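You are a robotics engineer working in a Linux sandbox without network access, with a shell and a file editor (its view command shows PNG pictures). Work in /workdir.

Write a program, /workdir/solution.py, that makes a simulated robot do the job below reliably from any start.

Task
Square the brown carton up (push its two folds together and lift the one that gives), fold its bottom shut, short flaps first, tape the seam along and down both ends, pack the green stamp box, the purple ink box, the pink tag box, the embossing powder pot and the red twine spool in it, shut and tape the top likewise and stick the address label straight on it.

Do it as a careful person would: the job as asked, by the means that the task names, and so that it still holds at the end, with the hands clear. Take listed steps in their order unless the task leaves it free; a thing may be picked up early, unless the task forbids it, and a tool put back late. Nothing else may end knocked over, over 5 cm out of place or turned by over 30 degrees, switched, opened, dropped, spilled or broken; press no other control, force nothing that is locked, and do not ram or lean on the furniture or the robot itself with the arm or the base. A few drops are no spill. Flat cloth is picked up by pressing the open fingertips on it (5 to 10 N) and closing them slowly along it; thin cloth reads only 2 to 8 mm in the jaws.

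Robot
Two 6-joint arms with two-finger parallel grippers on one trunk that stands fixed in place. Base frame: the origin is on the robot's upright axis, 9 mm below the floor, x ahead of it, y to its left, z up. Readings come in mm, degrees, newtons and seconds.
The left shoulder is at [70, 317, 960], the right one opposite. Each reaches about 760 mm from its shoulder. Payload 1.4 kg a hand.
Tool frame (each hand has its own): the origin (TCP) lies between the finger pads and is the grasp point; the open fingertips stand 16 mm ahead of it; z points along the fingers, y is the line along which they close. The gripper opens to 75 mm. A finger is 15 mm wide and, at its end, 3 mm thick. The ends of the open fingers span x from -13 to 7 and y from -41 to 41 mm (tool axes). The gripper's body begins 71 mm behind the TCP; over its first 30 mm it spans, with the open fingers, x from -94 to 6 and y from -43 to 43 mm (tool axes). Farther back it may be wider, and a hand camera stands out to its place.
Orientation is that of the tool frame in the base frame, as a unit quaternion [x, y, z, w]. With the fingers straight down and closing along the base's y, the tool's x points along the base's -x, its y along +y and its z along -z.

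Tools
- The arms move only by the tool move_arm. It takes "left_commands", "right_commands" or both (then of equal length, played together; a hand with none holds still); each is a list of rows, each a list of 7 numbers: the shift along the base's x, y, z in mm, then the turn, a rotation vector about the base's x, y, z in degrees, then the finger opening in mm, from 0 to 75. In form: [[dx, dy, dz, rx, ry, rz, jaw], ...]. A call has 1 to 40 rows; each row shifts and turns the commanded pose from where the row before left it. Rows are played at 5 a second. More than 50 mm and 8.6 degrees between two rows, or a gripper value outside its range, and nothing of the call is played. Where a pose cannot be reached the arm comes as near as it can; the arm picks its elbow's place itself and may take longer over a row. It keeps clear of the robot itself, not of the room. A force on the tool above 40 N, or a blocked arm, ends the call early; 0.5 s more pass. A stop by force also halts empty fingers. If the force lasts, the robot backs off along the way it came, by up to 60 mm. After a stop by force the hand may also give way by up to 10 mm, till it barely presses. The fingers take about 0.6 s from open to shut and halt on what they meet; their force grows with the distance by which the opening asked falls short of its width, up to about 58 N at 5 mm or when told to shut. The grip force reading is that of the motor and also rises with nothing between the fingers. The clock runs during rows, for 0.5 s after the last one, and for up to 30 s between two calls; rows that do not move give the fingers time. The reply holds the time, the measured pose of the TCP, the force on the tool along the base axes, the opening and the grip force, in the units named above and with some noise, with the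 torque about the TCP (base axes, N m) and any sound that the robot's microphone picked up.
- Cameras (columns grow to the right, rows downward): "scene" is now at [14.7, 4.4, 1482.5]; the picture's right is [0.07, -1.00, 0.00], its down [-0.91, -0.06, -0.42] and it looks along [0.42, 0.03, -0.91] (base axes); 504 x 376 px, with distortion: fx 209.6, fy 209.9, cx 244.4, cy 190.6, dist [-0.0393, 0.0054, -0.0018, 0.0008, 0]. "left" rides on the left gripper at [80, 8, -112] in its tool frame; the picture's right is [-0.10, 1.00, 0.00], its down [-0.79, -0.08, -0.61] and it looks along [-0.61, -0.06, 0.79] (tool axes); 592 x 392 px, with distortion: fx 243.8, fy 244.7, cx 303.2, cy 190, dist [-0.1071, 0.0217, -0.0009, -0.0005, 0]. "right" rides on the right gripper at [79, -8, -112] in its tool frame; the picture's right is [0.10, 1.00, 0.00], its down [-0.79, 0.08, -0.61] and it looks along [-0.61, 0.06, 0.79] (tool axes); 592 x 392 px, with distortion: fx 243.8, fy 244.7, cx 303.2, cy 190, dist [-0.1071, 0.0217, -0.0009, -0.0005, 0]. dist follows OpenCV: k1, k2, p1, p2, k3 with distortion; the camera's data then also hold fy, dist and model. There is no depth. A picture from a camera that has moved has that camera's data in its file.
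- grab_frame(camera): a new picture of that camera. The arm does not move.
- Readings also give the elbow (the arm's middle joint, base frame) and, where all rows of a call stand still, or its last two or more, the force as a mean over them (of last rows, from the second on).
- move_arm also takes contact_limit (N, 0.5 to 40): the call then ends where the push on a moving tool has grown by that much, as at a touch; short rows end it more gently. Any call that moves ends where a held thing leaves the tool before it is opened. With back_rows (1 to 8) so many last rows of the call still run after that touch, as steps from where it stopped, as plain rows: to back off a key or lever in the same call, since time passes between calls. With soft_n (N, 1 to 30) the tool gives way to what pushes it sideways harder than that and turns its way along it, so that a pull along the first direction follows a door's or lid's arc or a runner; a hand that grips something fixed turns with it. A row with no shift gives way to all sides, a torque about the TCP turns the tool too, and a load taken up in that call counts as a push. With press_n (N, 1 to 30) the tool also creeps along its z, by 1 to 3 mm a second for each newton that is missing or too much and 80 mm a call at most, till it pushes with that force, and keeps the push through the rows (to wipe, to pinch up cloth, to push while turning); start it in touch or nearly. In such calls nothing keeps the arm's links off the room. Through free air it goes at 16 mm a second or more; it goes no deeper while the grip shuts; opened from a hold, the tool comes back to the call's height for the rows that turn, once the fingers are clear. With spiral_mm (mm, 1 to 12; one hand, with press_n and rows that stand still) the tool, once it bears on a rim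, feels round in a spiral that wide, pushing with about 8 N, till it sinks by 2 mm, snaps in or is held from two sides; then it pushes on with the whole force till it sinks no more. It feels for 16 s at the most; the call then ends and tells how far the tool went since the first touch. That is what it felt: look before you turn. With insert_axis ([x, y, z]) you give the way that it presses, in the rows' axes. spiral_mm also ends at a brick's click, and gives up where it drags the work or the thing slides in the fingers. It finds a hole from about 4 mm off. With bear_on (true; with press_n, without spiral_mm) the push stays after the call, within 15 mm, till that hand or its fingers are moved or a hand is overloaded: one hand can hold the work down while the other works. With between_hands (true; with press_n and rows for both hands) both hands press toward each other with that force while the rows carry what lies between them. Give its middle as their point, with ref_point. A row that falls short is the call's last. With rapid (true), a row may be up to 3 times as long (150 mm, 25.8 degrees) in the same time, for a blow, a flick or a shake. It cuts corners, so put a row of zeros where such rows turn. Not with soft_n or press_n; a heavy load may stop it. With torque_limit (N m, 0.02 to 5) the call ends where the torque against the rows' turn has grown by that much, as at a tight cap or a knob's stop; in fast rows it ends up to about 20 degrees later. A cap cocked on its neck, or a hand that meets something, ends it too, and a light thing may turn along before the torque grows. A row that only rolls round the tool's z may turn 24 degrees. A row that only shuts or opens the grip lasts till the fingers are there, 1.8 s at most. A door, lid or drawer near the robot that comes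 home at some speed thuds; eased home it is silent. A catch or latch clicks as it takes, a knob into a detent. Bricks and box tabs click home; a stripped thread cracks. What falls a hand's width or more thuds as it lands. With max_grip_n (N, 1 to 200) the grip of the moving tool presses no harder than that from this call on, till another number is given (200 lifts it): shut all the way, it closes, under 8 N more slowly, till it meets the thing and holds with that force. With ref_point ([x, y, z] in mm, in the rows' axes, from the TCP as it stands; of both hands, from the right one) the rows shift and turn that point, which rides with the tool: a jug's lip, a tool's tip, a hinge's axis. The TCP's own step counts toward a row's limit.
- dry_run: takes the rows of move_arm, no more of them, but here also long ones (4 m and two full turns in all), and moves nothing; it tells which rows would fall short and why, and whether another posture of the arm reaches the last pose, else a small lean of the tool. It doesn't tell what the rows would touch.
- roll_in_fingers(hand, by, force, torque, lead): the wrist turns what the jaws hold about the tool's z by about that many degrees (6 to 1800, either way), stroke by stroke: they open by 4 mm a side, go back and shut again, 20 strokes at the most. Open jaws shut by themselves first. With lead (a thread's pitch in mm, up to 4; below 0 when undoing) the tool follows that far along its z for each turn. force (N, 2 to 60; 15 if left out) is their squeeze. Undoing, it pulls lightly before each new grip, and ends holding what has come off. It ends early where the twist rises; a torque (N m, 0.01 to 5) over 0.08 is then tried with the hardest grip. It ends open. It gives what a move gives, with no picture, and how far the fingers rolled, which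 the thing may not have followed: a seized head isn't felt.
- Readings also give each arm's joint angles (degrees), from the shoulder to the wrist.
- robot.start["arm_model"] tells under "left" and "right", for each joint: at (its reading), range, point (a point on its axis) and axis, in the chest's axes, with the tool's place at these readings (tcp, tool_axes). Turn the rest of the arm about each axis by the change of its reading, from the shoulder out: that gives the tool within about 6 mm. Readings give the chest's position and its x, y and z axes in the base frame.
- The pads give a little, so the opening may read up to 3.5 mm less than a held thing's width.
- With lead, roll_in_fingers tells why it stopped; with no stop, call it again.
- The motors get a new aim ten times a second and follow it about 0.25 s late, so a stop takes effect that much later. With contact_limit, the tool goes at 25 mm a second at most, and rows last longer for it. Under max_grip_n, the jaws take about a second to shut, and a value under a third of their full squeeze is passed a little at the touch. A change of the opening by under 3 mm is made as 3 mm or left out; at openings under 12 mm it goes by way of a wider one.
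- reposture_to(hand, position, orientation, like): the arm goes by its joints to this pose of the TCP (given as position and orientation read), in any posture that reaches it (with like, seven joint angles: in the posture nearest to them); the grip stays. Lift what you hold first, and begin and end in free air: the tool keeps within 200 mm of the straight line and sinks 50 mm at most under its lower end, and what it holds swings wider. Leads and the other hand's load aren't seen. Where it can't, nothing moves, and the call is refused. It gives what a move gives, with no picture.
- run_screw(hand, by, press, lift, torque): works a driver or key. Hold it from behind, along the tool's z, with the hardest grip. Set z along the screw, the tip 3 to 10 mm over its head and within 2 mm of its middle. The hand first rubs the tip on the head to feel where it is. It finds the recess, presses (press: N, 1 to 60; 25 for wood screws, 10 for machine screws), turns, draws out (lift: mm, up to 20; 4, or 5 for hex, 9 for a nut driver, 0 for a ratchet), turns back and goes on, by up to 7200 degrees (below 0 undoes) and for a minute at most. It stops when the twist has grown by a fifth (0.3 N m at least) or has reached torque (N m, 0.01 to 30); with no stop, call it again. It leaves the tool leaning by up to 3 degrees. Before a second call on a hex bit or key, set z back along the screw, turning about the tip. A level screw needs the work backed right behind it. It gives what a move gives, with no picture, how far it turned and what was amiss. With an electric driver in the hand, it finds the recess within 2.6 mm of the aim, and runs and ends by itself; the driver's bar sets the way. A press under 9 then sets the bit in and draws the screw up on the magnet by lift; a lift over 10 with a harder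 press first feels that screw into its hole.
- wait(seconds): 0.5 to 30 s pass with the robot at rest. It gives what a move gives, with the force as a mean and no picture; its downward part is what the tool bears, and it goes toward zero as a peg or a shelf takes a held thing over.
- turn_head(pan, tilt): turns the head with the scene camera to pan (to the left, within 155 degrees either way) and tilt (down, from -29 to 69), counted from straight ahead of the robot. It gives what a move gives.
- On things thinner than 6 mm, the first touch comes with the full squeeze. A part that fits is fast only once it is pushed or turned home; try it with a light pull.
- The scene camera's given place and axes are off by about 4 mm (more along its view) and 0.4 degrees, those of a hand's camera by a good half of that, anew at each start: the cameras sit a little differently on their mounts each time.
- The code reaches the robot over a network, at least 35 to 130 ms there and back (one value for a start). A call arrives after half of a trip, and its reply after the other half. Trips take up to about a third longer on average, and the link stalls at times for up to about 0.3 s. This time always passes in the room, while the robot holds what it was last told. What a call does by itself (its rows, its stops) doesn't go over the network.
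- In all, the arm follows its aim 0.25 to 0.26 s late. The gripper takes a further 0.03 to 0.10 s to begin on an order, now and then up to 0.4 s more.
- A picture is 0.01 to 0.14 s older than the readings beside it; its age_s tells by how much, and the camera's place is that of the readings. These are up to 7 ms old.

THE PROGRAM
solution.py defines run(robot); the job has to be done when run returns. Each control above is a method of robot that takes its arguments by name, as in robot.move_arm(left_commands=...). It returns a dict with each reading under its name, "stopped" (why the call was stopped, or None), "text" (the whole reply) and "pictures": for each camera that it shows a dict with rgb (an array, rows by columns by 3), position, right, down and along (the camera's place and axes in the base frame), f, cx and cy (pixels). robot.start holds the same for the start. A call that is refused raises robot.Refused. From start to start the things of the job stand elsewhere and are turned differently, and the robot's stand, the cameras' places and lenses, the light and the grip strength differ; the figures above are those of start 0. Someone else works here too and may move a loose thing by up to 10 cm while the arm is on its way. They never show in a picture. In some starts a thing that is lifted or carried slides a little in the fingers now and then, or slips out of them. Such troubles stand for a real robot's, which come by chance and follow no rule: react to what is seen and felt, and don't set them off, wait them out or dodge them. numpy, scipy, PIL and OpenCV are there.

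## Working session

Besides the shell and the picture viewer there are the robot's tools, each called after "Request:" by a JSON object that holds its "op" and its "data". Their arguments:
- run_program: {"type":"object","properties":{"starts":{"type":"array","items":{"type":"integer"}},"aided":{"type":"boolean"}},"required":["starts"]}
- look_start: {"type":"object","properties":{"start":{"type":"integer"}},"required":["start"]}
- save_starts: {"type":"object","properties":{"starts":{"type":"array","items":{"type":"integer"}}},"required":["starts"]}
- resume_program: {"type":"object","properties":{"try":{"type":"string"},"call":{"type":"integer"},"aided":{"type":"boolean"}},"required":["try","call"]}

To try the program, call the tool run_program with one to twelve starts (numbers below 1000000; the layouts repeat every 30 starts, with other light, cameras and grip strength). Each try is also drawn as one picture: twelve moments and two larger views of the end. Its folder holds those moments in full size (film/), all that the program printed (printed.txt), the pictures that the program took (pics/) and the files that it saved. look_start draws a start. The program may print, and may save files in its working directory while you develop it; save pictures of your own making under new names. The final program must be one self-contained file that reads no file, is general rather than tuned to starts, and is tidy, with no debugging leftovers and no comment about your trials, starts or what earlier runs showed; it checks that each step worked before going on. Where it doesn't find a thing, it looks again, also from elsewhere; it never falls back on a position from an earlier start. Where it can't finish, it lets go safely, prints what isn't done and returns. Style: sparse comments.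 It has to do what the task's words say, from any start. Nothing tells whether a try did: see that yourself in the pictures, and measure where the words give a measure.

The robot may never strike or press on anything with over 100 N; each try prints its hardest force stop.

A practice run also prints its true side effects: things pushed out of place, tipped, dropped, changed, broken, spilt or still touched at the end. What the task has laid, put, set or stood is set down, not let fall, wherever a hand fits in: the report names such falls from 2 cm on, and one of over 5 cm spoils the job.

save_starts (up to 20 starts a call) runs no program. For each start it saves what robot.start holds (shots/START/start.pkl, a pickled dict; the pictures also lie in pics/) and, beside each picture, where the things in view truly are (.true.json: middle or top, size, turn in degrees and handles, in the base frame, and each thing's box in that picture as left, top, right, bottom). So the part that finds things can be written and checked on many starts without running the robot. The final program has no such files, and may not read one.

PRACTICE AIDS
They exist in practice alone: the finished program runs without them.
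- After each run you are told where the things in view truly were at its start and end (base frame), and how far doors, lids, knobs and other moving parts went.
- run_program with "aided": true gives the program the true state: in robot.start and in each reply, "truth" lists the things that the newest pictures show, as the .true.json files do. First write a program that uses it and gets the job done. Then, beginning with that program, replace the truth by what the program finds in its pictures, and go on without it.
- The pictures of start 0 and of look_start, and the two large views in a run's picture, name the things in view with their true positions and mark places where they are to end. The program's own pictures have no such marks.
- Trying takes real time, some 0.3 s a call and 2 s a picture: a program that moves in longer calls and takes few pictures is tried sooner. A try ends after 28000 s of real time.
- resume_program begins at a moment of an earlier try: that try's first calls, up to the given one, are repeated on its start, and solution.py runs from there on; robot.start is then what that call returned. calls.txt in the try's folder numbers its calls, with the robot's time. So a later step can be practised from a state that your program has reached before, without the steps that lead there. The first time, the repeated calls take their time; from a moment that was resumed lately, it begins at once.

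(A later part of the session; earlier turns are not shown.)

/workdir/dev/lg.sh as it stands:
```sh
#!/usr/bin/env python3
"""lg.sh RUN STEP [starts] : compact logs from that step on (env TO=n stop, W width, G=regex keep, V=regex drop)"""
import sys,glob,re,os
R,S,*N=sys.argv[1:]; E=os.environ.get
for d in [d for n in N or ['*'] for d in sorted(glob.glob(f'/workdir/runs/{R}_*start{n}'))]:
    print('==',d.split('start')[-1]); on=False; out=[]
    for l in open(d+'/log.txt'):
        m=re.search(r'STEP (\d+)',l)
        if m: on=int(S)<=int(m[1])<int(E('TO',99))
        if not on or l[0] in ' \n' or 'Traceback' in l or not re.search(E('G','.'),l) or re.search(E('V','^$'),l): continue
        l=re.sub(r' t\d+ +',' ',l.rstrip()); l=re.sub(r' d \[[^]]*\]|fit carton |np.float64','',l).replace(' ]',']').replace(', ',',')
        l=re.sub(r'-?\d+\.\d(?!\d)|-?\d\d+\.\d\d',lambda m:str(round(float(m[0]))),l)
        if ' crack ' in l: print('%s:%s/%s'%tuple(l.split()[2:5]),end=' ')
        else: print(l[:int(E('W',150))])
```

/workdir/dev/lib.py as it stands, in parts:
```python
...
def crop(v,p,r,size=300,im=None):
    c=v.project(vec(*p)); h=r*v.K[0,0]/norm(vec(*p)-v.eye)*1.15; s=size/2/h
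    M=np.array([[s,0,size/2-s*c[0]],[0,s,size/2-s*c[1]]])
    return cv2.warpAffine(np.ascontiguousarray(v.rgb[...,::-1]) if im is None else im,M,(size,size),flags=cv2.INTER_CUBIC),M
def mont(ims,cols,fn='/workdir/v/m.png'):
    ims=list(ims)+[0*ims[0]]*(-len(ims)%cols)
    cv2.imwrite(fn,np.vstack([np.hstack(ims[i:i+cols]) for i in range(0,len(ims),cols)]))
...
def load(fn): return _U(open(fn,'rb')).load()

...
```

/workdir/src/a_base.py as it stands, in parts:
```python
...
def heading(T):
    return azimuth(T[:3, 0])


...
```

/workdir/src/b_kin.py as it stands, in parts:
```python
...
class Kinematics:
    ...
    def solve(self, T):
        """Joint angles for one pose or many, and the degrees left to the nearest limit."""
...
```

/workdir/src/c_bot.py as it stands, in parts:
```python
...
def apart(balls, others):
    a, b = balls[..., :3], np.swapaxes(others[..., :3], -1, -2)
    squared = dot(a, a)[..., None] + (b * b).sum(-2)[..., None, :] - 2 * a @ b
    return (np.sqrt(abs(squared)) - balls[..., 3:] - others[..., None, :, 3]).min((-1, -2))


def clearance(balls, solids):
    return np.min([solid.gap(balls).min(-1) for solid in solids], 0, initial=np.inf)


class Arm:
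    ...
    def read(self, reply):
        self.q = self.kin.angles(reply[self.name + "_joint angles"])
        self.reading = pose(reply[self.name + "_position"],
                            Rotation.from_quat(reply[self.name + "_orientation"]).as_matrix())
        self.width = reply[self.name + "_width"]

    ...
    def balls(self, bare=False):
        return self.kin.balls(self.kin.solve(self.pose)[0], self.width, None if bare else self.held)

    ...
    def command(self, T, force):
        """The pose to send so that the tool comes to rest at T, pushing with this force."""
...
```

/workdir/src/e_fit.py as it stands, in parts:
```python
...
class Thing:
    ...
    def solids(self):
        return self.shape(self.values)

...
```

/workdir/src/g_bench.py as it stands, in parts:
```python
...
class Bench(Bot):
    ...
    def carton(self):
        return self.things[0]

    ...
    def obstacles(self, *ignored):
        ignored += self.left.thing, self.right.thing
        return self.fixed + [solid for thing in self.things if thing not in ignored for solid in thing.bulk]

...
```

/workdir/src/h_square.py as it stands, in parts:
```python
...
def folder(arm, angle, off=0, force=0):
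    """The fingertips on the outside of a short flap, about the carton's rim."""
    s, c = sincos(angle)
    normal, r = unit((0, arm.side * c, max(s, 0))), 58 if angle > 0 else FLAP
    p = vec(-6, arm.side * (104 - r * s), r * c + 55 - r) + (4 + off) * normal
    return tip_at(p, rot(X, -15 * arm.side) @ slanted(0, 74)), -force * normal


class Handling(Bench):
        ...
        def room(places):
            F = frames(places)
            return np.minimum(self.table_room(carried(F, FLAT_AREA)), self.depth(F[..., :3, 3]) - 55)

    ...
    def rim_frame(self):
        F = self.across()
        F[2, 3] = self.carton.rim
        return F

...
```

Request:
{"op": "run_program", "data": {"starts": [67,33,27,28,29,30,35,38], "aided": true}}

```text
start 67: the program ran to its end; ended at 1145 s after 593 calls; force stops 0; side effects: none; picture: runs/063_start67/film.png
truly, at the start (base frame, mm): brown carton middle [467.0, 240.0, 736.0], turned 30.0 degrees; green stamp box middle [468.0, 586.0, 756.0], turned -88.0 degrees; brown carton inside top [489.0, 201.0, 813.0], turned 30.0 degrees; purple ink box middle [380.0, 582.0, 754.0], turned -88.0 degrees; pink tag box middle [290.0, 578.0, 752.0], turned -88.0 degrees; embossing powder pot middle [430.0, 502.0, 760.0], turned -88.0 degrees; red twine spool middle [335.0, 498.0, 761.0], turned -88.0 degrees; address label middle [579.0, -161.0, 810.0], turned -79.0 degrees; order goods board middle [378.0, 546.0, 740.0], turned -88.0 degrees; brown carton left bottom flap middle [483.0, 151.0, 743.0], turned to 0.0 degrees (shut 90.0, open 0.0); brown carton left wall middle [440.0, 225.0, 743.0], turned to 2.0 degrees (shut 90.0, open 0.0); brown carton front bottom flap middle [511.0, 163.0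, 736.0], turned to 0.0 degrees (shut 90.0, open 0.0); red tape gun middle [560.0, -16.0, 764.0], turned 17.0 degrees; brown carton left top flap middle [398.0, 298.0, 743.0], turned to 0.0 degrees (shut 90.0, open 0.0); brown carton front top flap middle [422.0, 317.0, 736.0], turned to 0.0 degrees (shut 90.0, open 0.0); label feeder middle [604.0, -156.0, 772.0], turned -79.0 degrees
truly, at the end (base frame, mm): brown carton middle [491.0, 99.0, 787.0], turned -139.0 degrees; address label middle [463.0, 130.0, 840.0], turned -49.0 degrees; brown carton right top flap middle [389.0, 113.0, 834.0], turned to 89.8 degrees (shut 90.0, open 0.0); brown carton back top flap middle [416.0, 186.0, 838.0], turned to 89.9 degrees (shut 90.0, open 0.0)
truly, parts that move: brown carton left bottom flap turns from 90 (shut) to 0 (open) degrees: 0 at the start, 0 to 99.4 on the way, 89.7 at the end; brown carton left wall turns from 90 (shut) to 0 (open) degrees: 2 at the start, 2 to 111.1 on the way, 89.7 at the end; brown carton front bottom flap turns from 90 (shut) to 0 (open) degrees: 0 at the start, 0 to 90.3 on the way, 89.9 at the end; brown carton left top flap turns from 90 (shut) to 0 (open) degrees: 0 at the start, -97.5 to 96.6 on the way, 89.8 at the end; brown carton front top flap turns from 90 (shut) to 0 (open) degrees: 0 at the start, -0.3 to 90.3 on the way, 90.1 at the end; brown carton back wall turns from 90 (shut) to 0 (open) degrees: 178 at the start, 45 to 178 on the way, 90.3 at the end; brown carton back top flap turns from 90 (shut) to 0 (open) degrees: 0 at the start, -0.1 to 90.8 on the way, 89.9 at the end; brown carton back bottom flap turns from 90 (shut) to 0 (open) degrees: 0 at the start, 0 to 90.6 on the way, 89.9 at the end
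reached 10 593 1144.5

start 33: the program ran to its end; ended at 1210 s after 650 calls; force stops 0; side effects: none; picture: runs/063_start33/film.png
truly, at the start (base frame, mm): brown carton middle [496.0, 45.0, 735.0], turned -99.0 degrees; green stamp box middle [675.0, 266.0, 755.0], turned -155.0 degrees; brown carton inside top [452.0, 52.0, 812.0], turned -99.0 degrees; purple ink box middle [638.0, 346.0, 753.0], turned -155.0 degrees; pink tag box middle [600.0, 427.0, 751.0], turned -155.0 degrees; embossing powder pot middle [583.0, 269.0, 759.0], turned -155.0 degrees; red twine spool middle [543.0, 356.0, 760.0], turned -155.0 degrees; address label middle [478.0, -461.0, 809.0], turned -98.0 degrees; brown carton back bottom flap middle [385.0, -90.0, 745.0], turned to 0.0 degrees (shut 90.0, open 0.0); brown carton front bottom flap middle [408.0, 58.0, 735.0], turned to 0.0 degrees (shut 90.0, open 0.0); brown carton back wall middle [473.0, -103.0, 745.0], turned to 178.0 degrees (shut 90.0, open 0.0); brown carton left bottom flap middle [417.0, 88.0, 742.0], turned to 0.0 degrees (shut 90.0, open 0.0); brown carton left wall middle [501.0, 74.0, 742.0], turned to 2.0 degrees (shut 90.0, open 0.0); brown carton back top flap middle [560.0, -117.0, 745.0], turned to 0.0 degrees (shut 90.0, open 0.0); brown carton front top flap middle [584.0, 31.0, 735.0], turned to 0.0 degrees (shut 90.0, open 0.0); red tape gun middle [529.0, -278.0, 763.0], turned -10.0 degrees
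truly, at the end (base frame, mm): brown carton middle [506.0, -63.0, 786.0], turned -150.0 degrees; address label middle [485.0, -22.0, 839.0], turned -59.0 degrees
truly, parts that move: brown carton back bottom flap turns from 90 (shut) to 0 (open) degrees: 0 at the start, -1.5 to 90.6 on the way, 90 at the end; brown carton front bottom flap turns from 90 (shut) to 0 (open) degrees: 0 at the start, -1.5 to 90.3 on the way, 89.9 at the end; brown carton back wall turns from 90 (shut) to 0 (open) degrees: 178 at the start, 45 to 178 on the way, 90.2 at the end; brown carton left bottom flap turns from 90 (shut) to 0 (open) degrees: 0 at the start, 0 to 99.2 on the way, 89.7 at the end; brown carton left wall turns from 90 (shut) to 0 (open) degrees: 2 at the start, 2 to 135 on the way, 89.8 at the end; brown carton back top flap turns from 90 (shut) to 0 (open) degrees: 0 at the start, -1 to 90.9 on the way, 90 at the end; brown carton front top flap turns from 90 (shut) to 0 (open) degrees: 0 at the start, 0 to 90.2 on the way, 90 at the end; brown carton left top flap turns from 90 (shut) to 0 (open) degrees: 0 at the start, -90.2 to 98.7 on the way, 89.7 at the end
reached 10 650 1209.4

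start 27: the program ran to its end; ended at 1150 s after 617 calls; force stops 0; side effects: none; picture: runs/063_start27/film.png
truly, at the start (base frame, mm): brown carton middle [433.0, -76.0, 752.0], turned -101.0 degrees; green stamp box middle [448.0, 135.0, 771.0], turned 122.0 degrees; brown carton inside top [390.0, -68.0, 828.0], turned -101.0 degrees; purple ink box middle [522.0, 182.0, 769.0], turned 122.0 degrees; pink tag box middle [598.0, 230.0, 767.0], turned 122.0 degrees; embossing powder pot middle [439.0, 227.0, 775.0], turned 122.0 degrees; red twine spool middle [520.0, 278.0, 776.0], turned 122.0 degrees; address label middle [292.0, -565.0, 825.0], turned -82.0 degrees; label feeder middle [318.0, -562.0, 787.0], turned -82.0 degrees; red tape gun middle [384.0, -397.0, 779.0], turned -13.0 degrees; brown carton right bottom flap middle [316.0, -237.0, 754.0], turned to -0.0 degrees (shut 90.0, open 0.0); brown carton right wall middle [400.0, -253.0, 754.0], turned to 2.0 degrees (shut 90.0, open 0.0); brown carton back bottom flap middle [318.0, -207.0, 761.0], turned to 0.0 degrees (shut 90.0, open 0.0); brown carton back wall middle [405.0, -223.0, 761.0], turned to 178.0 degrees (shut 90.0, open 0.0); brown carton back top flap middle [493.0, -240.0, 761.0], turned to 0.0 degrees (shut 90.0, open 0.0); order goods board middle [506.0, 215.0, 755.0], turned 122.0 degrees
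truly, at the end (base frame, mm): brown carton middle [548.0, -129.0, 802.0], turned -151.0 degrees; address label middle [292.0, -565.0, 825.0], turned -82.0 degrees
truly, parts that move: brown carton right bottom flap turns from 90 (shut) to 0 (open) degrees: -0 at the start, -0 to 97.4 on the way, 89.7 at the end; brown carton right wall turns from 90 (shut) to 0 (open) degrees: 2 at the start, 2 to 135 on the way, 89.7 at the end; brown carton back bottom flap turns from 90 (shut) to 0 (open) degrees: 0 at the start, -1.5 to 90.5 on the way, 89.9 at the end; brown carton back wall turns from 90 (shut) to 0 (open) degrees: 178 at the start, 45 to 178 on the way, 90.3 at the end; brown carton back top flap turns from 90 (shut) to 0 (open) degrees: 0 at the start, -1 to 90.4 on the way, 90 at the end; brown carton front bottom flap turns from 90 (shut) to 0 (open) degrees: 0 at the start, -1.1 to 90.3 on the way, 89.9 at the end; brown carton left bottom flap turns from 90 (shut) to 0 (open) degrees: 0 at the start, 0 to 100.6 on the way, 89.7 at the end; brown carton left wall turns from 90 (shut) to 0 (open) degrees: 2 at the start, 2 to 106 on the way, 89.7 at the end
FAILED 8 617 Failed('the tape gun is not to be seen')

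start 28: the program ran to its end; ended at 1085 s after 563 calls; force stops 0; side effects: none; picture: runs/063_start28/film.png
truly, at the start (base frame, mm): brown carton middle [482.0, -6.0, 741.0], turned -90.0 degrees; green stamp box middle [578.0, 224.0, 760.0], turned -147.0 degrees; brown carton inside top [437.0, -6.0, 818.0], turned -90.0 degrees; purple ink box middle [530.0, 297.0, 758.0], turned -147.0 degrees; pink tag box middle [480.0, 372.0, 756.0], turned -147.0 degrees; embossing powder pot middle [487.0, 213.0, 764.0], turned -147.0 degrees; red twine spool middle [434.0, 293.0, 765.0], turned -147.0 degrees; address label middle [478.0, -535.0, 814.0], turned -72.0 degrees; label feeder middle [502.0, -527.0, 777.0], turned -72.0 degrees; red tape gun middle [476.0, -329.0, 768.0], turned 0.0 degrees; brown carton right bottom flap middle [396.0, -186.0, 743.0], turned to -0.0 degrees (shut 90.0, open 0.0); brown carton right wall middle [481.0, -186.0, 743.0], turned to 2.0 degrees (shut 90.0, open 0.0); brown carton back bottom flap middle [392.0, -156.0, 750.0], turned to 0.0 degrees (shut 90.0, open 0.0); brown carton back wall middle [481.0, -156.0, 750.0], turned to 178.0 degrees (shut 90.0, open 0.0); order goods board middle [498.0, 281.0, 744.0], turned -147.0 degrees; brown carton back top flap middle [570.0, -156.0, 750.0], turned to 0.0 degrees (shut 90.0, open 0.0)
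truly, at the end (base frame, mm): brown carton middle [545.0, -109.0, 792.0], turned -149.0 degrees; address label middle [521.0, -69.0, 844.0], turned -59.0 degrees
truly, parts that move: brown carton right bottom flap turns from 90 (shut) to 0 (open) degrees: -0 at the start, -0 to 99.7 on the way, 89.7 at the end; brown carton right wall turns from 90 (shut) to 0 (open) degrees: 2 at the start, 2 to 135 on the way, 89.8 at the end; brown carton back bottom flap turns from 90 (shut) to 0 (open) degrees: 0 at the start, -1.1 to 90.5 on the way, 90 at the end; brown carton back wall turns from 90 (shut) to 0 (open) degrees: 178 at the start, 45 to 178 on the way, 90.2 at the end; brown carton back top flap turns from 90 (shut) to 0 (open) degrees: 0 at the start, -0.9 to 90.6 on the way, 90.1 at the end; brown carton left bottom flap turns from 90 (shut) to 0 (open) degrees: 0 at the start, 0 to 99.4 on the way, 89.7 at the end; brown carton front bottom flap turns from 90 (shut) to 0 (open) degrees: 0 at the start, -1.5 to 90.3 on the way, 89.9 at the end; brown carton left wall turns from 90 (shut) to 0 (open) degrees: 2 at the start, 2 to 111.3 on the way, 89.8 at the end
reached 10 563 1084.7

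start 29: the program ran to its end; ended at 810 s after 427 calls; force stops 3, the hardest at 85 N; side effects: none; picture: runs/063_start29/film.png
truly, at the start (base frame, mm): brown carton middle [390.0, 239.0, 741.0], turned -60.0 degrees; green stamp box middle [318.0, 425.0, 760.0], turned -174.0 degrees; brown carton inside top [351.0, 216.0, 818.0], turned -60.0 degrees; purple ink box middle [309.0, 513.0, 758.0], turned -174.0 degrees; pink tag box middle [300.0, 602.0, 756.0], turned -174.0 degrees; embossing powder pot middle [232.0, 459.0, 764.0], turned -174.0 degrees; red twine spool middle [223.0, 553.0, 765.0], turned -174.0 degrees; address label middle [513.0, -282.0, 814.0], turned -62.0 degrees; brown carton back bottom flap middle [389.0, 65.0, 750.0], turned to 0.0 degrees (shut 90.0, open 0.0); brown carton front bottom flap middle [313.0, 194.0, 741.0], turned to 0.0 degrees (shut 90.0, open 0.0); brown carton left bottom flap middle [301.0, 222.0, 748.0], turned to 0.0 degrees (shut 90.0, open 0.0); brown carton back wall middle [465.0, 110.0, 750.0], turned to 178.0 degrees (shut 90.0, open 0.0); order goods board middle [273.0, 513.0, 744.0], turned -174.0 degrees; brown carton left wall middle [374.0, 265.0, 748.0], turned to 2.0 degrees (shut 90.0, open 0.0); brown carton left top flap middle [448.0, 308.0, 748.0], turned to 0.0 degrees (shut 90.0, open 0.0); red tape gun middle [476.0, -116.0, 768.0], turned 16.0 degrees
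truly, at the end (base frame, mm): brown carton middle [373.0, 125.0, 792.0], turned 57.0 degrees; green stamp box middle [425.0, 87.0, 760.0], turned -124.0 degrees; brown carton inside top [437.0, 84.0, 747.0], turned 57.0 degrees; purple ink box middle [498.0, 92.0, 759.0], turned 57.0 degrees; pink tag box middle [453.0, 24.0, 757.0], turned -124.0 degrees; embossing powder pot middle [389.0, 29.0, 766.0], turned -123.0 degrees; red twine spool middle [461.0, 144.0, 766.0], turned 57.0 degrees; address label middle [513.0, -282.0, 814.0], turned -62.0 degrees; brown carton left top flap middle [375.0, -13.0, 876.0], turned to -12.5 degrees (shut 90.0, open 0.0); brown carton right top flap middle [500.0, 180.0, 876.0], turned to -12.4 degrees (shut 90.0, open 0.0); brown carton left wall middle [379.0, -6.0, 792.0], turned to 89.8 degrees (shut 90.0, open 0.0); brown carton right wall middle [496.0, 173.0, 792.0], turned to 89.8 degrees (shut 90.0, open 0.0); brown carton front top flap middle [373.0, 125.0, 881.0], turned to -0.1 degrees (shut 90.0, open 0.0); brown carton back top flap middle [500.0, 43.0, 880.0], turned to 3.4 degrees (shut 90.0, open 0.0); brown carton left bottom flap middle [400.0, 26.0, 745.0], turned to 89.7 degrees (shut 90.0, open 0.0); red tape gun middle [478.0, -116.0, 768.0], turned 17.0 degrees
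truly, parts that move: brown carton back bottom flap turns from 90 (shut) to 0 (open) degrees: 0 at the start, -1.5 to 90.7 on the way, 90 at the end; brown carton front bottom flap turns from 90 (shut) to 0 (open) degrees: 0 at the start, -1.2 to 90.3 on the way, 90 at the end; brown carton left bottom flap turns from 90 (shut) to 0 (open) degrees: 0 at the start, 0 to 99.3 on the way, 89.7 at the end; brown carton back wall turns from 90 (shut) to 0 (open) degrees: 178 at the start, 45 to 178 on the way, 90.2 at the end; brown carton left wall turns from 90 (shut) to 0 (open) degrees: 2 at the start, 2 to 108.2 on the way, 89.8 at the end; brown carton left top flap turns from 90 (shut) to 0 (open) degrees: 0 at the start, -93.9 to 0 on the way, -12.5 at the end; brown carton front top flap turns from 90 (shut) to 0 (open) degrees: 0 at the start, -0.4 to 4 on the way, -0.1 at the end; brown carton back top flap turns from 90 (shut) to 0 (open) degrees: 0 at the start, 0 to 4.2 on the way, 3.4 at the end
FAILED 7 427 Failed('the short flaps do not stay folded')

start 30: the program ran to its end; ended at 1251 s after 642 calls; force stops 0; side effects: none; picture: runs/063_start30/film.png
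truly, at the start (base frame, mm): brown carton middle [465.0, 271.0, 742.0], turned -70.0 degrees; green stamp box middle [577.0, 557.0, 761.0], turned -91.0 degrees; brown carton inside top [423.0, 256.0, 818.0], turned -70.0 degrees; purple ink box middle [489.0, 559.0, 759.0], turned -91.0 degrees; pink tag box middle [399.0, 561.0, 757.0], turned -91.0 degrees; embossing powder pot middle [533.0, 476.0, 765.0], turned -91.0 degrees; red twine spool middle [438.0, 478.0, 766.0], turned -91.0 degrees; address label middle [540.0, -255.0, 815.0], turned -82.0 degrees; brown carton back bottom flap middle [434.0, 100.0, 751.0], turned to 0.0 degrees (shut 90.0, open 0.0); brown carton front bottom flap middle [382.0, 241.0, 742.0], turned to 0.0 degrees (shut 90.0, open 0.0); red tape gun middle [529.0, -58.0, 769.0], turned 1.0 degrees; brown carton back wall middle [517.0, 131.0, 751.0], turned to 178.0 degrees (shut 90.0, open 0.0); brown carton left bottom flap middle [375.0, 270.0, 748.0], turned to 0.0 degrees (shut 90.0, open 0.0); order goods board middle [484.0, 523.0, 745.0], turned -91.0 degrees; brown carton left wall middle [455.0, 300.0, 748.0], turned to 2.0 degrees (shut 90.0, open 0.0); brown carton back top flap middle [601.0, 162.0, 751.0], turned to 0.0 degrees (shut 90.0, open 0.0)
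truly, at the end (base frame, mm): brown carton middle [495.0, 75.0, 793.0], turned -140.0 degrees; address label middle [465.0, 106.0, 845.0], turned -50.0 degrees; brown carton right top flap middle [393.0, 90.0, 839.0], turned to 89.8 degrees (shut 90.0, open 0.0)
truly, parts that move: brown carton back bottom flap turns from 90 (shut) to 0 (open) degrees: 0 at the start, -1.4 to 90.6 on the way, 90 at the end; brown carton front bottom flap turns from 90 (shut) to 0 (open) degrees: 0 at the start, -0.7 to 90.3 on the way, 89.9 at the end; brown carton back wall turns from 90 (shut) to 0 (open) degrees: 178 at the start, 45 to 178 on the way, 90.2 at the end; brown carton left bottom flap turns from 90 (shut) to 0 (open) degrees: 0 at the start, 0 to 100.4 on the way, 89.7 at the end; brown carton left wall turns from 90 (shut) to 0 (open) degrees: 2 at the start, 2 to 110.4 on the way, 89.8 at the end; brown carton back top flap turns from 90 (shut) to 0 (open) degrees: 0 at the start, -1.1 to 90.8 on the way, 90.1 at the end; brown carton left top flap turns from 90 (shut) to 0 (open) degrees: 0 at the start, -92.9 to 97.7 on the way, 89.8 at the end; brown carton front top flap turns from 90 (shut) to 0 (open) degrees: 0 at the start, 0 to 90.2 on the way, 90.1 at the end
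reached 10 642 1250.5

start 35: the program ran to its end; ended at 1092 s after 573 calls; force stops 0; side effects: none; picture: runs/063_start35/film.png
truly, at the start (base frame, mm): brown carton middle [468.0, 102.0, 744.0], turned -87.0 degrees; green stamp box middle [534.0, 429.0, 763.0], turned -69.0 degrees; brown carton inside top [424.0, 99.0, 821.0], turned -87.0 degrees; purple ink box middle [452.0, 397.0, 761.0], turned -69.0 degrees; pink tag box middle [368.0, 365.0, 759.0], turned -69.0 degrees; embossing powder pot middle [524.0, 337.0, 767.0], turned -69.0 degrees; red twine spool middle [436.0, 303.0, 768.0], turned -69.0 degrees; address label middle [555.0, -414.0, 817.0], turned -68.0 degrees; brown carton back bottom flap middle [387.0, -53.0, 753.0], turned to 0.0 degrees (shut 90.0, open 0.0); brown carton front bottom flap middle [380.0, 97.0, 744.0], turned to 0.0 degrees (shut 90.0, open 0.0); brown carton left bottom flap middle [382.0, 127.0, 751.0], turned to 0.0 degrees (shut 90.0, open 0.0); brown carton back wall middle [476.0, -48.0, 753.0], turned to 178.0 degrees (shut 90.0, open 0.0); brown carton left wall middle [467.0, 132.0, 751.0], turned to 2.0 degrees (shut 90.0, open 0.0); brown carton back top flap middle [565.0, -43.0, 753.0], turned to 0.0 degrees (shut 90.0, open 0.0); brown carton front top flap middle [557.0, 106.0, 744.0], turned to 0.0 degrees (shut 90.0, open 0.0); brown carton left top flap middle [552.0, 136.0, 751.0], turned to 0.0 degrees (shut 90.0, open 0.0)
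truly, at the end (base frame, mm): brown carton middle [508.0, -64.0, 795.0], turned -150.0 degrees; address label middle [489.0, -22.0, 847.0], turned -59.0 degrees; brown carton right top flap middle [410.0, -31.0, 842.0], turned to 89.8 degrees (shut 90.0, open 0.0)
truly, parts that move: brown carton back bottom flap turns from 90 (shut) to 0 (open) degrees: 0 at the start, -1.5 to 90.6 on the way, 89.9 at the end; brown carton front bottom flap turns from 90 (shut) to 0 (open) degrees: 0 at the start, -1.2 to 90.3 on the way, 89.9 at the end; brown carton left bottom flap turns from 90 (shut) to 0 (open) degrees: 0 at the start, 0 to 100.7 on the way, 89.7 at the end; brown carton back wall turns from 90 (shut) to 0 (open) degrees: 178 at the start, 45 to 178 on the way, 90.2 at the end; brown carton left wall turns from 90 (shut) to 0 (open) degrees: 2 at the start, 2 to 105.2 on the way, 89.8 at the end; brown carton back top flap turns from 90 (shut) to 0 (open) degrees: 0 at the start, -1.2 to 90.6 on the way, 90 at the end; brown carton front top flap turns from 90 (shut) to 0 (open) degrees: 0 at the start, 0 to 90.3 on the way, 90.1 at the end; brown carton left top flap turns from 90 (shut) to 0 (open) degrees: 0 at the start, -94.4 to 94.5 on the way, 89.8 at the end
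reached 10 573 1091.6

start 38: the program ran to its end; ended at 1164 s after 610 calls; force stops 0; side effects: none; picture: runs/063_start38/film.png
truly, at the start (base frame, mm): brown carton middle [405.0, -13.0, 741.0], turned -36.0 degrees; green stamp box middle [569.0, 233.0, 760.0], turned -179.0 degrees; brown carton inside top [379.0, -49.0, 818.0], turned -36.0 degrees; purple ink box middle [568.0, 321.0, 758.0], turned -179.0 degrees; pink tag box middle [566.0, 411.0, 756.0], turned -179.0 degrees; embossing powder pot middle [486.0, 274.0, 764.0], turned -179.0 degrees; red twine spool middle [485.0, 369.0, 765.0], turned -179.0 degrees; address label middle [427.0, -459.0, 815.0], turned -93.0 degrees; label feeder middle [453.0, -461.0, 777.0], turned -93.0 degrees; red tape gun middle [403.0, -268.0, 768.0], turned -21.0 degrees; brown carton back bottom flap middle [474.0, -173.0, 750.0], turned to 0.0 degrees (shut 90.0, open 0.0); order goods board middle [532.0, 324.0, 744.0], turned -179.0 degrees; brown carton right bottom flap middle [500.0, -187.0, 744.0], turned to -0.0 degrees (shut 90.0, open 0.0); brown carton front bottom flap middle [353.0, -84.0, 741.0], turned to 0.0 degrees (shut 90.0, open 0.0); brown carton left bottom flap middle [331.0, -63.0, 748.0], turned to 0.0 degrees (shut 90.0, open 0.0)
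truly, at the end (base frame, mm): brown carton middle [503.0, -62.0, 792.0], turned -150.0 degrees; address label middle [474.0, -24.0, 845.0], turned -59.0 degrees
truly, parts that move: brown carton back bottom flap turns from 90 (shut) to 0 (open) degrees: 0 at the start, 0 to 90.6 on the way, 89.9 at the end; brown carton right bottom flap turns from 90 (shut) to 0 (open) degrees: -0 at the start, -0.1 to 101.7 on the way, 89.7 at the end; brown carton front bottom flap turns from 90 (shut) to 0 (open) degrees: 0 at the start, -0.4 to 90.3 on the way, 89.9 at the end; brown carton left bottom flap turns from 90 (shut) to 0 (open) degrees: 0 at the start, 0 to 100.9 on the way, 89.7 at the end; brown carton left top flap turns from 90 (shut) to 0 (open) degrees: 0 at the start, -92.6 to 98.4 on the way, 89.8 at the end; brown carton left wall turns from 90 (shut) to 0 (open) degrees: 2 at the start, 2 to 135 on the way, 89.8 at the end; brown carton front top flap turns from 90 (shut) to 0 (open) degrees: 0 at the start, -1 to 90.3 on the way, 90.1 at the end; brown carton back wall turns from 90 (shut) to 0 (open) degrees: 178 at the start, 45 to 178 on the way, 90.2 at the end
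reached 10 610 1163.3
```

```bash
cd /workdir; TO=2 G="touch|squeezed|bend 36" dev/lg.sh 063 1 | tr '\n' ' ' | sed 's/==/\n==/g' | cut -c1-260; echo; G="TROUBLE|NO |stopped|FORCE|swing|thud|label \[" W=140 dev/lg.sh 063 1 67 33 28 30 35 38; W=200 dev/lg.sh 063 7 29; W=170 dev/lg.sh 063 8 27 | head -50
```

```text
== 27 77 touch -0.10 0.07 9.21 3.40 16 78 squeezed 23 10 3.10 15 79 bend 36 [1 184 2] [1 -154 94] 24 
== 28 77 touch 0.31 0.14 9.16 3.40 15 78 squeezed 21 9.67 3.10 15 79 bend 36 [0 184 2] [0 -154 92] 23 
== 29 77 touch -0.73 0.07 9.06 3.40 15 78 squeezed 20 8.93 2.90 15 79 bend 36 [2 183 1] [1 -152 96] 24 
== 30 107 touch 0.59 -0.45 8.38 3.40 16 108 squeezed 21 8.66 3.10 15 109 bend 36 [0 182 2] [1 -155 91] 23 
== 33 77 touch 0.28 -0.96 8.49 3.40 16 78 squeezed 18 9.30 3.00 15 79 bend 36 [1 180 1] [-2 -157 92] 24 
== 35 87 touch -1.58 -0.10 8.48 3.60 16 88 squeezed 24 7.55 3.00 15 89 bend 36 [-1 185 0] [0 -151 93] 22 
== 38 88 touch -0.98 -1.67 7.92 3.60 16 89 squeezed 22 7.36 3.10 15 90 bend 36 [0 180 -0] [0 -155 92] 24 
== 67 107 touch 0.04 0.61 9.10 3.40 16 108 squeezed 24 9.12 3.10 15 109 bend 36 [-1 184 2] [1 -153 93] 23 

== 67
397 fit red twine spool NO 0.17 [398 59 738 67] [([397,63,762],-114)]
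563 swing 0 0.00
593 label [-1 -37 1] 1.13
== 33
370 !! {'stopped': 'stopped in row 6 (left hand): the held thing left the tool; the commanded pose is now the measured one','stopped in row 
370 TROUBLE the embossing powder pot slipped out of the fingers
406 fit red twine spool NO 0.07 [396 -68 739 58] [([389,-67,761],175)]
579 !! {'stopped': 'stopped in row 15 (right hand): the held thing left the tool; the commanded pose is now the measured one','stopped in ro
579 TROUBLE the tape gun slipped out of the fingers
620 swing 0 0.00
650 label [4 -32 1] 0.52
== 28
533 swing 18 13
563 label [1 -30 1] 0.49
== 30
407 TROUBLE the red twine spool cannot be gripped
612 swing 0 0.00
642 label [-2 -35 1] 0.08
== 35
377 fit red twine spool NO 0.18 [403 -85 749 59] [([402,-85,769],59)]
543 swing 8 2.88
573 label [5 -32 0] 1.17
== 38
580 swing 2 0.16
610 label [-4 -30 1] 0.45
== 29
406 STEP 7 fold its top shut
408 ok 0.68 [415 91 735 63 -1 -49 -2 -44 5] [425,89,747] 62 BT=3 FB=90 LT=-46 RT=-47
409 !! {'stopped': 'stopped in row 21 (left hand): the force on the tool passed its limit at 60 N (the readings are from after the stop); the commanded pose is now the measured one','stopped in row 21
413 ok 0.65 [421 95 734 61 0 -14 0 -14 2] [430,91,747] 61 BT=3 LT=-14 RT=-13
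415 ok 0.72 [420 95 736 60 1 -12 -1 -14 4] [430,91,747] 61 BT=3 LT=-14 RT=-13
416 !! {'stopped': 'stopped in row 21 (left hand): the force on the tool passed its limit at 59 N (the readings are from after the stop); the commanded pose is now the measured one','stopped in row 21
420 ok 0.69 [426 88 734 59 0 -14 -1 -13 3] [435,85,747] 58 BT=3 LT=-12 RT=-12
422 ok 0.73 [424 89 736 58 1 -11 -1 -13 4] [435,85,747] 58 BT=3 LT=-12 RT=-12
423 !! {'stopped': 'stopped in row 20 (right hand): the force on the tool passed its limit at 85 N (the readings are from after the stop); the commanded pose is now the measured one','stopped in row 2
427 ok 0.69 [428 87 735 57 0 -13 -1 -13 3] [437,84,747] 57 BT=3 LT=-12 RT=-12
<run_path>.Failed: the short flaps do not stay folded
== 27
459 STEP 8 tape its top
459 place 31 [12 12 0 12]
461 ok 0.78 [490 -80 747 81 0 89 47 85 50] BT=44 FT=44 LT=86 RT=86
464 clamp [-2 116 4] [6 -109 1]
466 ok 0.79 [502 -60 747 38 0 88 45 85 50] BT=44 FT=44 LT=86 RT=86
468 ok 0.78 [502 -60 747 38 0 88 44 85 50] BT=44 FT=44 LT=86 RT=86
471 clamp [-1 78 2] [0 -79 0]
473 ok 0.74 [508 -66 747 29 0 86 43 85 51] BT=44 FT=44 LT=86 RT=86
476 fit tape gun ok 0.66 [289 -394 777 -14] [([288,-392,779],-14)]
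484 ok 0.68 [508 -65 748 29 1 86 42 85 51] BB=90 BT=44 FT=44 LT=86 RT=86
486 gauge 0.61 [-1 0 2 0 -1 1]
487 holder [-76 -34 9]
490 !! {'heard': 'rip,rip'}
490 tack [80 -5 10] rip,ripsnaprip,rip
491 !! {'heard': 'rip'}
492 !! {'heard': 'rip,rip,rip,rip'}
492 end [-101 -1 10]
495 ok 0.66 [501 -68 748 28 1 89 89 89 88] BT=90 FT=90
496 gauge 0.54 [-4 0 -4 0 1 0]
499 !! {'heard': 'rip,rip,rip,rip,snap,rip'}
499 wall (-58,30,7) [-125 4 -60] [112 1 -30] rip,rip,rip,rip,snap,rip
500 !! {'heard': 'snap'}
500 wall (-58,56,0) [-129 2 -59] [112 2 -31] rip,rip,rip,rip,snap,ripsnap
504 ok 0.77 [501 -71 745 29 0 89 85 89 84] BT=90 FB=90 FT=90
505 taped 1.00 [61 58 59 58 57 57 56 57 57 55 55 55 54 54 55 55 54 53]
505 taped 1.00 [37 36 36 36 38 41 44]
508 gauge 0.68 [2 -1 1 0 -1 -1]
515 ok 0.76 [498 -71 748 28 -0 89 85 89 84] BB=90 BT=90 FB=90 FT=90
518 clamp [-3 83 -1] [11 -80 0]
520 ok 0.83 [502 -64 747 -48 0 89 85 89 85] BB=90 BT=90 FB=90 FT=90
522 ok 0.83 [502 -64 747 -48 0 89 85 89 85] BB=90 BT=90 FB=90 FT=90
525 clamp [-3 83 -1] [9 -79 1]
527 ok 0.83 [501 -62 747 -47 0 89 85 89 85] BB=90 BT=90 FB=90 FT=90
529 ok 0.82 [500 -62 747 -47 0 89 84 89 85] BB=90 BT=90 FB=90 FT=90
532 clamp [-3 82 -4] [9 -81 0]
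534 ok 0.84 [499 -61 747 -49 0 89 85 89 86] BB=90 BT=90 FB=90 FT=90
536 ok 0.83 [500 -61 747 -49 0 89 85 89 86] BB=90 BT=90 FB=90 FT=90
539 clamp [-2 115 5] [6 -109 2]
541 ok 0.79 [510 -74 748 -142 0 89 85 89 85] BB=89 BT=90 FB=89 FT=90
543 ok 0.77 [512 -74 748 -142 0 89 84 89 85] BB=89 BT=90 FB=89 FT=90
546 clamp [-2 78 1] [1 -81 0]
548 ok 0.75 [509 -66 748 -150 0 89 85 89 85] BB=89 BT=90 FB=89 FT=90
551 fit tape gun ok 0.65 [289 -396 777 -13] [([289,-395,779],-13)]
557 !! {'stopped': 'stopped in row 8 (right hand): the held thing left the tool; the commanded pose is now the measured one','stopped in row 8 (right hand)': 'the held th
557 TROUBLE the tape gun slipped out of the fingers
560 fit tape gun NO 0.30 [335 -284 777 -13] [([211,-353,782],44)]
567 fit tape gun NO 0.26 [335 -284 777 -13]
572 fit tape gun NO 0.27 [335 -284 777 -13]
577 fit tape gun NO 0.26 [335 -284 777 -13]
```

```bash
cd /workdir && cat > dev/t44.py <<'EOF'
exec(open('/workdir/dev/lib.py').read())
th,before,views,a,kw=load('/workdir/runs/063_start27/f567_tape.pkl')
ims=[crop(views[0],(280,-290,777),230,420)[0]]
th,before,views,a,kw=load('/workdir/runs/063_start27/f560_tape.pkl')
ims+=[crop(views[1],(280,-290,777),230,420)[0]]
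th,before,views,a,kw=load('/workdir/runs/063_start29/f408_carton.pkl')
ims+=[crop(views[0],(350,90,877),380,420)[0]]
mont(ims,3)
EOF
OMP_NUM_THREADS=1 python3 dev/t44.py; grep -m3 "passed its limit" runs/063_start29/log.txt | cut -c250-900; grep -B6 -A8 "gun slipped" runs/063_start33/log.txt | cut -c1-150
```

```text
sed its limit at 60 N (the readings are from after the stop); the commanded pose is now the measured one'}
sed its limit at 59 N (the readings are from after the stop); the commanded pose is now the measured one'}
assed its limit at 85 N (the readings are from after the stop); the commanded pose is now the measured one'}
573 t1073   gauge 0.50 [-3.7 -0 0.4 -0.8 0.6 0.1]
576 t1081   !! {'heard': 'rip, rip, rip, snap, rip'}
576 t1081   wall (-58, 30, 7) [-122.7 0.2 -59.6] [111.5 3.1 -34.2] rip, rip, rip, snap, rip
577 t1087   !! {'heard': 'snap'}
577 t1087   wall (-58, 56, 0) [-126.6 4.8 -59 ] [113.8 3.2 -34.2] rip, rip, rip, snap, ripsnap
579 t1094   !! {'stopped': 'stopped in row 15 (right hand): the held thing left the tool; the commanded pose is now the measured one', 'stopped in row
579 t1094   TROUBLE the tape gun slipped out of the fingers
582 t1095   fit tape gun ok 0.60 [433.2 -343.2 758.4 -9.3] d [-24 -67.5 -1 1.3] [([432.0, -347.0, 763.0], -9.0)]
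585 t1097   fit tape gun ok 0.65 [432 -343.4 759.4 -9 ] d [-1.2 -0.2 1 0.3] [([432.0, -347.0, 763.0], -9.0)]
593 t1109   fit carton ok 0.66 [465.1 5.7 729.8 -150.2 -0.3 89 87.5 89 87.2] d [-0.2 -0.4 -1.5 1 ] BT=90 FT=90
595 t1109   gauge 0.56 [3.1 -0.9 -0.6 0 -0.1 2.1]
598 t1116   !! {'heard': 'rip, rip'}
598 t1116   tack [-74.4 -4.6 10.2] rip, rip, rip, snap, ripsnaprip, rip
599 t1117   !! {'heard': 'rip'}
599 t1117   end [-98.1 -4 9.9]
```

View /workdir/v/m.png

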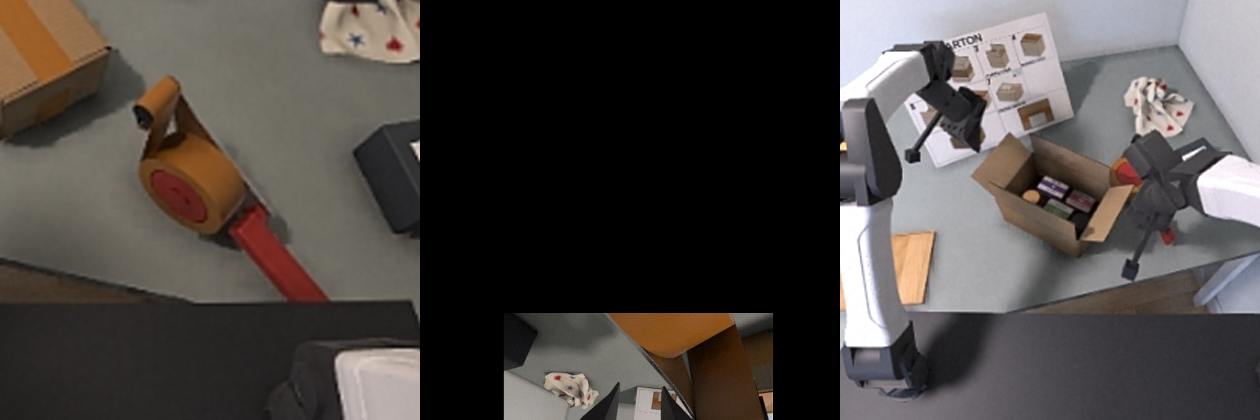

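```bash
cd /workdir && cat > dev/t45.py <<'EOF'
exec(open('/workdir/dev/lib.py').read())
log=snap=lambda *a:None
for n in (29,67,30,38):
    job=load(f'/workdir/runs/063_start{n}/state7.pkl')[0]; F=job.rim_frame(); print(n,F[:3,3],heading(F))
    for a in (-45,0,30,90,132) if n==29 else (0,132):
        out=[]; B=[]
        for arm in job.arms:
            T,f=folder(arm,a,0,np.interp(a,(-47,-2,132),(0,4,7.5))); T=F@T; f=F[:3,:3]@f
            C=arm.command(T,f); q=arm.track; aim,m=arm.told.solve(C); B.append(arm.kin.balls(q,0))
            out+=[q.astype(int),'m%d/%d'%(arm.kin.solve(T)[1],m),'own%d'%arm.room(q,job.obstacles(job.carton),jaw=0),'long%d'%clearance(B[-1],job.carton.solids[1:4:2])]
        print(a,*out,'arms%d'%apart(*B))
EOF
OMP_NUM_THREADS=1 python3 dev/t45.py; sed -n '407,411p' runs/063_start29/calls.txt; ls runs/063_start29/film runs/063_start29/pics | tail -32 | tr '\n' ' '
```

```text
29 [417.8  89.5 841.1] -28.146364169059858
-45 [ -2  38  73  59 -20  22] m28/32 own58 long72 [ 39  11 115  34  -9  68] m49/49 own93 long72 arms269
0 [ -8  31  79  57 -19  15] m30/31 own101 long50 [ 42  20  98  42 -10  71] m45/46 own126 long50 arms170
30 [-12  29  84  54 -18  11] m33/35 own122 long47 [ 44  26  90  44 -10  72] m43/44 own124 long47 arms117
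90 [-16  30  94  41 -17   7] m46/49 own137 long16 [ 45  36  86  38 -10  74] m43/44 own112 long16 arms55
132 [-15  34  97  34 -17   8] m53/57 own119 long-4 [ 45  37  94  29 -10  73] m44/47 own92 long0 arms80
67 [425.9 125.3 836.2] -25.020696800060197
0 [ -3  29  85  55 -19  17] m32/34 own170 long49 [44 28 87 44 -9 69] m43/45 own125 long49 arms171
132 [-10  32 102  32 -18  10] m55/61 own158 long-4 [ 46  45  81  33 -10  71] m46/43 own104 long-1 arms80
30 [399.5  48.8 843.3] -20.1754196290379
0 [-14  27  88  50 -16   1] m37/35 own151 long49 [ 38  10 110  39  -5  60] m48/57 own117 long50 arms177
132 [-21  33 101  29 -14  -5] m58/56 own138 long-3 [ 42  27 109  22  -6  63] m54/55 own59 long0 arms80
38 [435.1 -32.4 841.3] -29.91849467722661
0 [-23  44  59  61 -15   1] m26/25 own163 long50 [ 26   6 114  37  -4  57] m50/54 own132 long50 arms178
132 [-29  47  75  40 -14  -4] m47/47 own162 long-4 [ 30  24 115  19  -6  61] m53/50 own102 long-1 arms80
407 782.0 s move_arm
408 782.0 s grab_frame
409 787.3 s move_arm
410 788.6 s move_arm
411 788.7 s grab_frame
414_left.json 414_left.png 422_scene.json 422_scene.png 423_right.json 423_right.png 429_left.json 429_left.png 431_scene.json 431_scene.png 434_scene.json 434_scene.png 435_left.json 435_left.png 436_right.json 436_right.png 438_scene.json 438_scene.png 441_scene.json 441_scene.png 442_left.json 442_left.png 443_right.json 443_right.png 445_scene.json 445_scene.png 448_scene.json 448_scene.png 449_left.json 449_left.png 450_right.json 450_right.png 
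```

```bash
cd /workdir && grep -h "STEP\|BT=\|FT=\|set \[" runs/063_start29/log.txt | sed 's/fit carton.*\] //' | cut -c1-90 | head -24; for d in runs/06[023]*; do awk '/STEP 7/{f=1} f&&/fit carton/{print; exit}' $d/log.txt | sed 's/.*ok //; s/ d \[.*\] /  /' | cut -c22-120; done
```

```text
0 t0 STEP 0 look at the bench
59 t51 STEP 1 square the carton up
87 t134 STEP 2 stand it bottom up
97 t161 STEP 3 fold its bottom shut
108 t182   -80 FT=1 LB=72 LW=87 RB=71
129 t221   -80 BT=4 LB=72 LW=88 RB=70
140 t242   -80 BB=45 BT=3 LB=85 LW=88 RB=87
146 t255 STEP 4 tape its bottom
155 t282   -124 BB=44 BT=3 FB=44 LB=86 RB=86
160 t291   -140 BB=44 BT=4 FB=44 LB=86 RB=86
182 t336   -140 BB=90 BT=3 FB=90 FT=2
191 t358   -139 BB=90 BT=3 FB=90
202 t374   -139 BB=90 BT=3 FB=90
207 t386   145 BB=90 BT=3 FB=90
209 t391   145 BB=90 BT=3 FB=90
216 t410   56 BB=90 BT=3 FB=90
221 t420   40 BB=90 BT=3 FB=90
232 t439   40 BB=90 BT=3 FB=90
241 t455   40 BB=90 BT=3 FB=90
259 t488 STEP 5 turn it over
261 t494   42 BB=90 BT=3 FB=90
266 t504   54 BB=90 BT=3 FB=90
268 t510   54 BB=90 BT=3 FB=90
283 t543   BB=90 BT=3 FB=90
.3 50.2 -0.7 -51.7 -0.9 -43.5 -0.3]  50 FB=90 LT=-46 RT=-58
.1 41.1 -1.3 -51.8 -2.6 -45 -0.6]  40 LT=-46 RT=-63
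53.3 -0.7 -51.5 -3.1 -46.4 0.8]  53 FB=90 LT=-48 RT=-48
 60 -0 -54.5 -0.4 -43.6 1 ]  60 BB=90 LT=-46 RT=-51
.1 44.2 0.4 -52.4 -1.3 -48.2 -0.7]  45 FB=90 LT=-46 RT=-49
.8 56 0.2 -49.5 1 -43 -1.1]  57 FB=90 LT=-45 RT=-48
.3 -1 -51 -2.1 -44.9 -0.3]  58 FB=90 LT=-47 RT=-47
56 -0.6 -53.2 -1.7 -44.2 1.2]  56 FB=90 LT=-46 RT=-47
58 -0.3 -52 1.6 -45.4 0.7]  58 FB=90 LT=-48 RT=-49
.3 45.8 0.5 -52.7 -0.5 -47.9 -0.9]  46 FB=90 LT=-46 RT=-49
.7 57.3 0.2 -51 1 -43.1 -0.7]  58 FB=90 LT=-45 RT=-50
63 -1.4 -48.8 -1.8 -43.8 4.6]  62 BT=3 FB=90 LT=-46 RT=-47
69.3 -0.1 -48 0.1 -43.5 -0.5]  69 FB=90 LT=-46 RT=-48
.1 57.1 -0.4 -46.7 -0.2 -41.4 -0.1]  57 FB=90 LT=-44 RT=-47
.1 59.4 -0.5 -50.4 -0.4 -44.2 0.7]  59 FB=90 LT=-47 RT=-48
.9 60.9 -0.8 -50 -0.2 -43.7 -0.2]  60 FB=89 LT=-46 RT=-49
 65 0.2 -48.9 0 -45.6 -0.2]  66 FB=90 LT=-48 RT=-47
```

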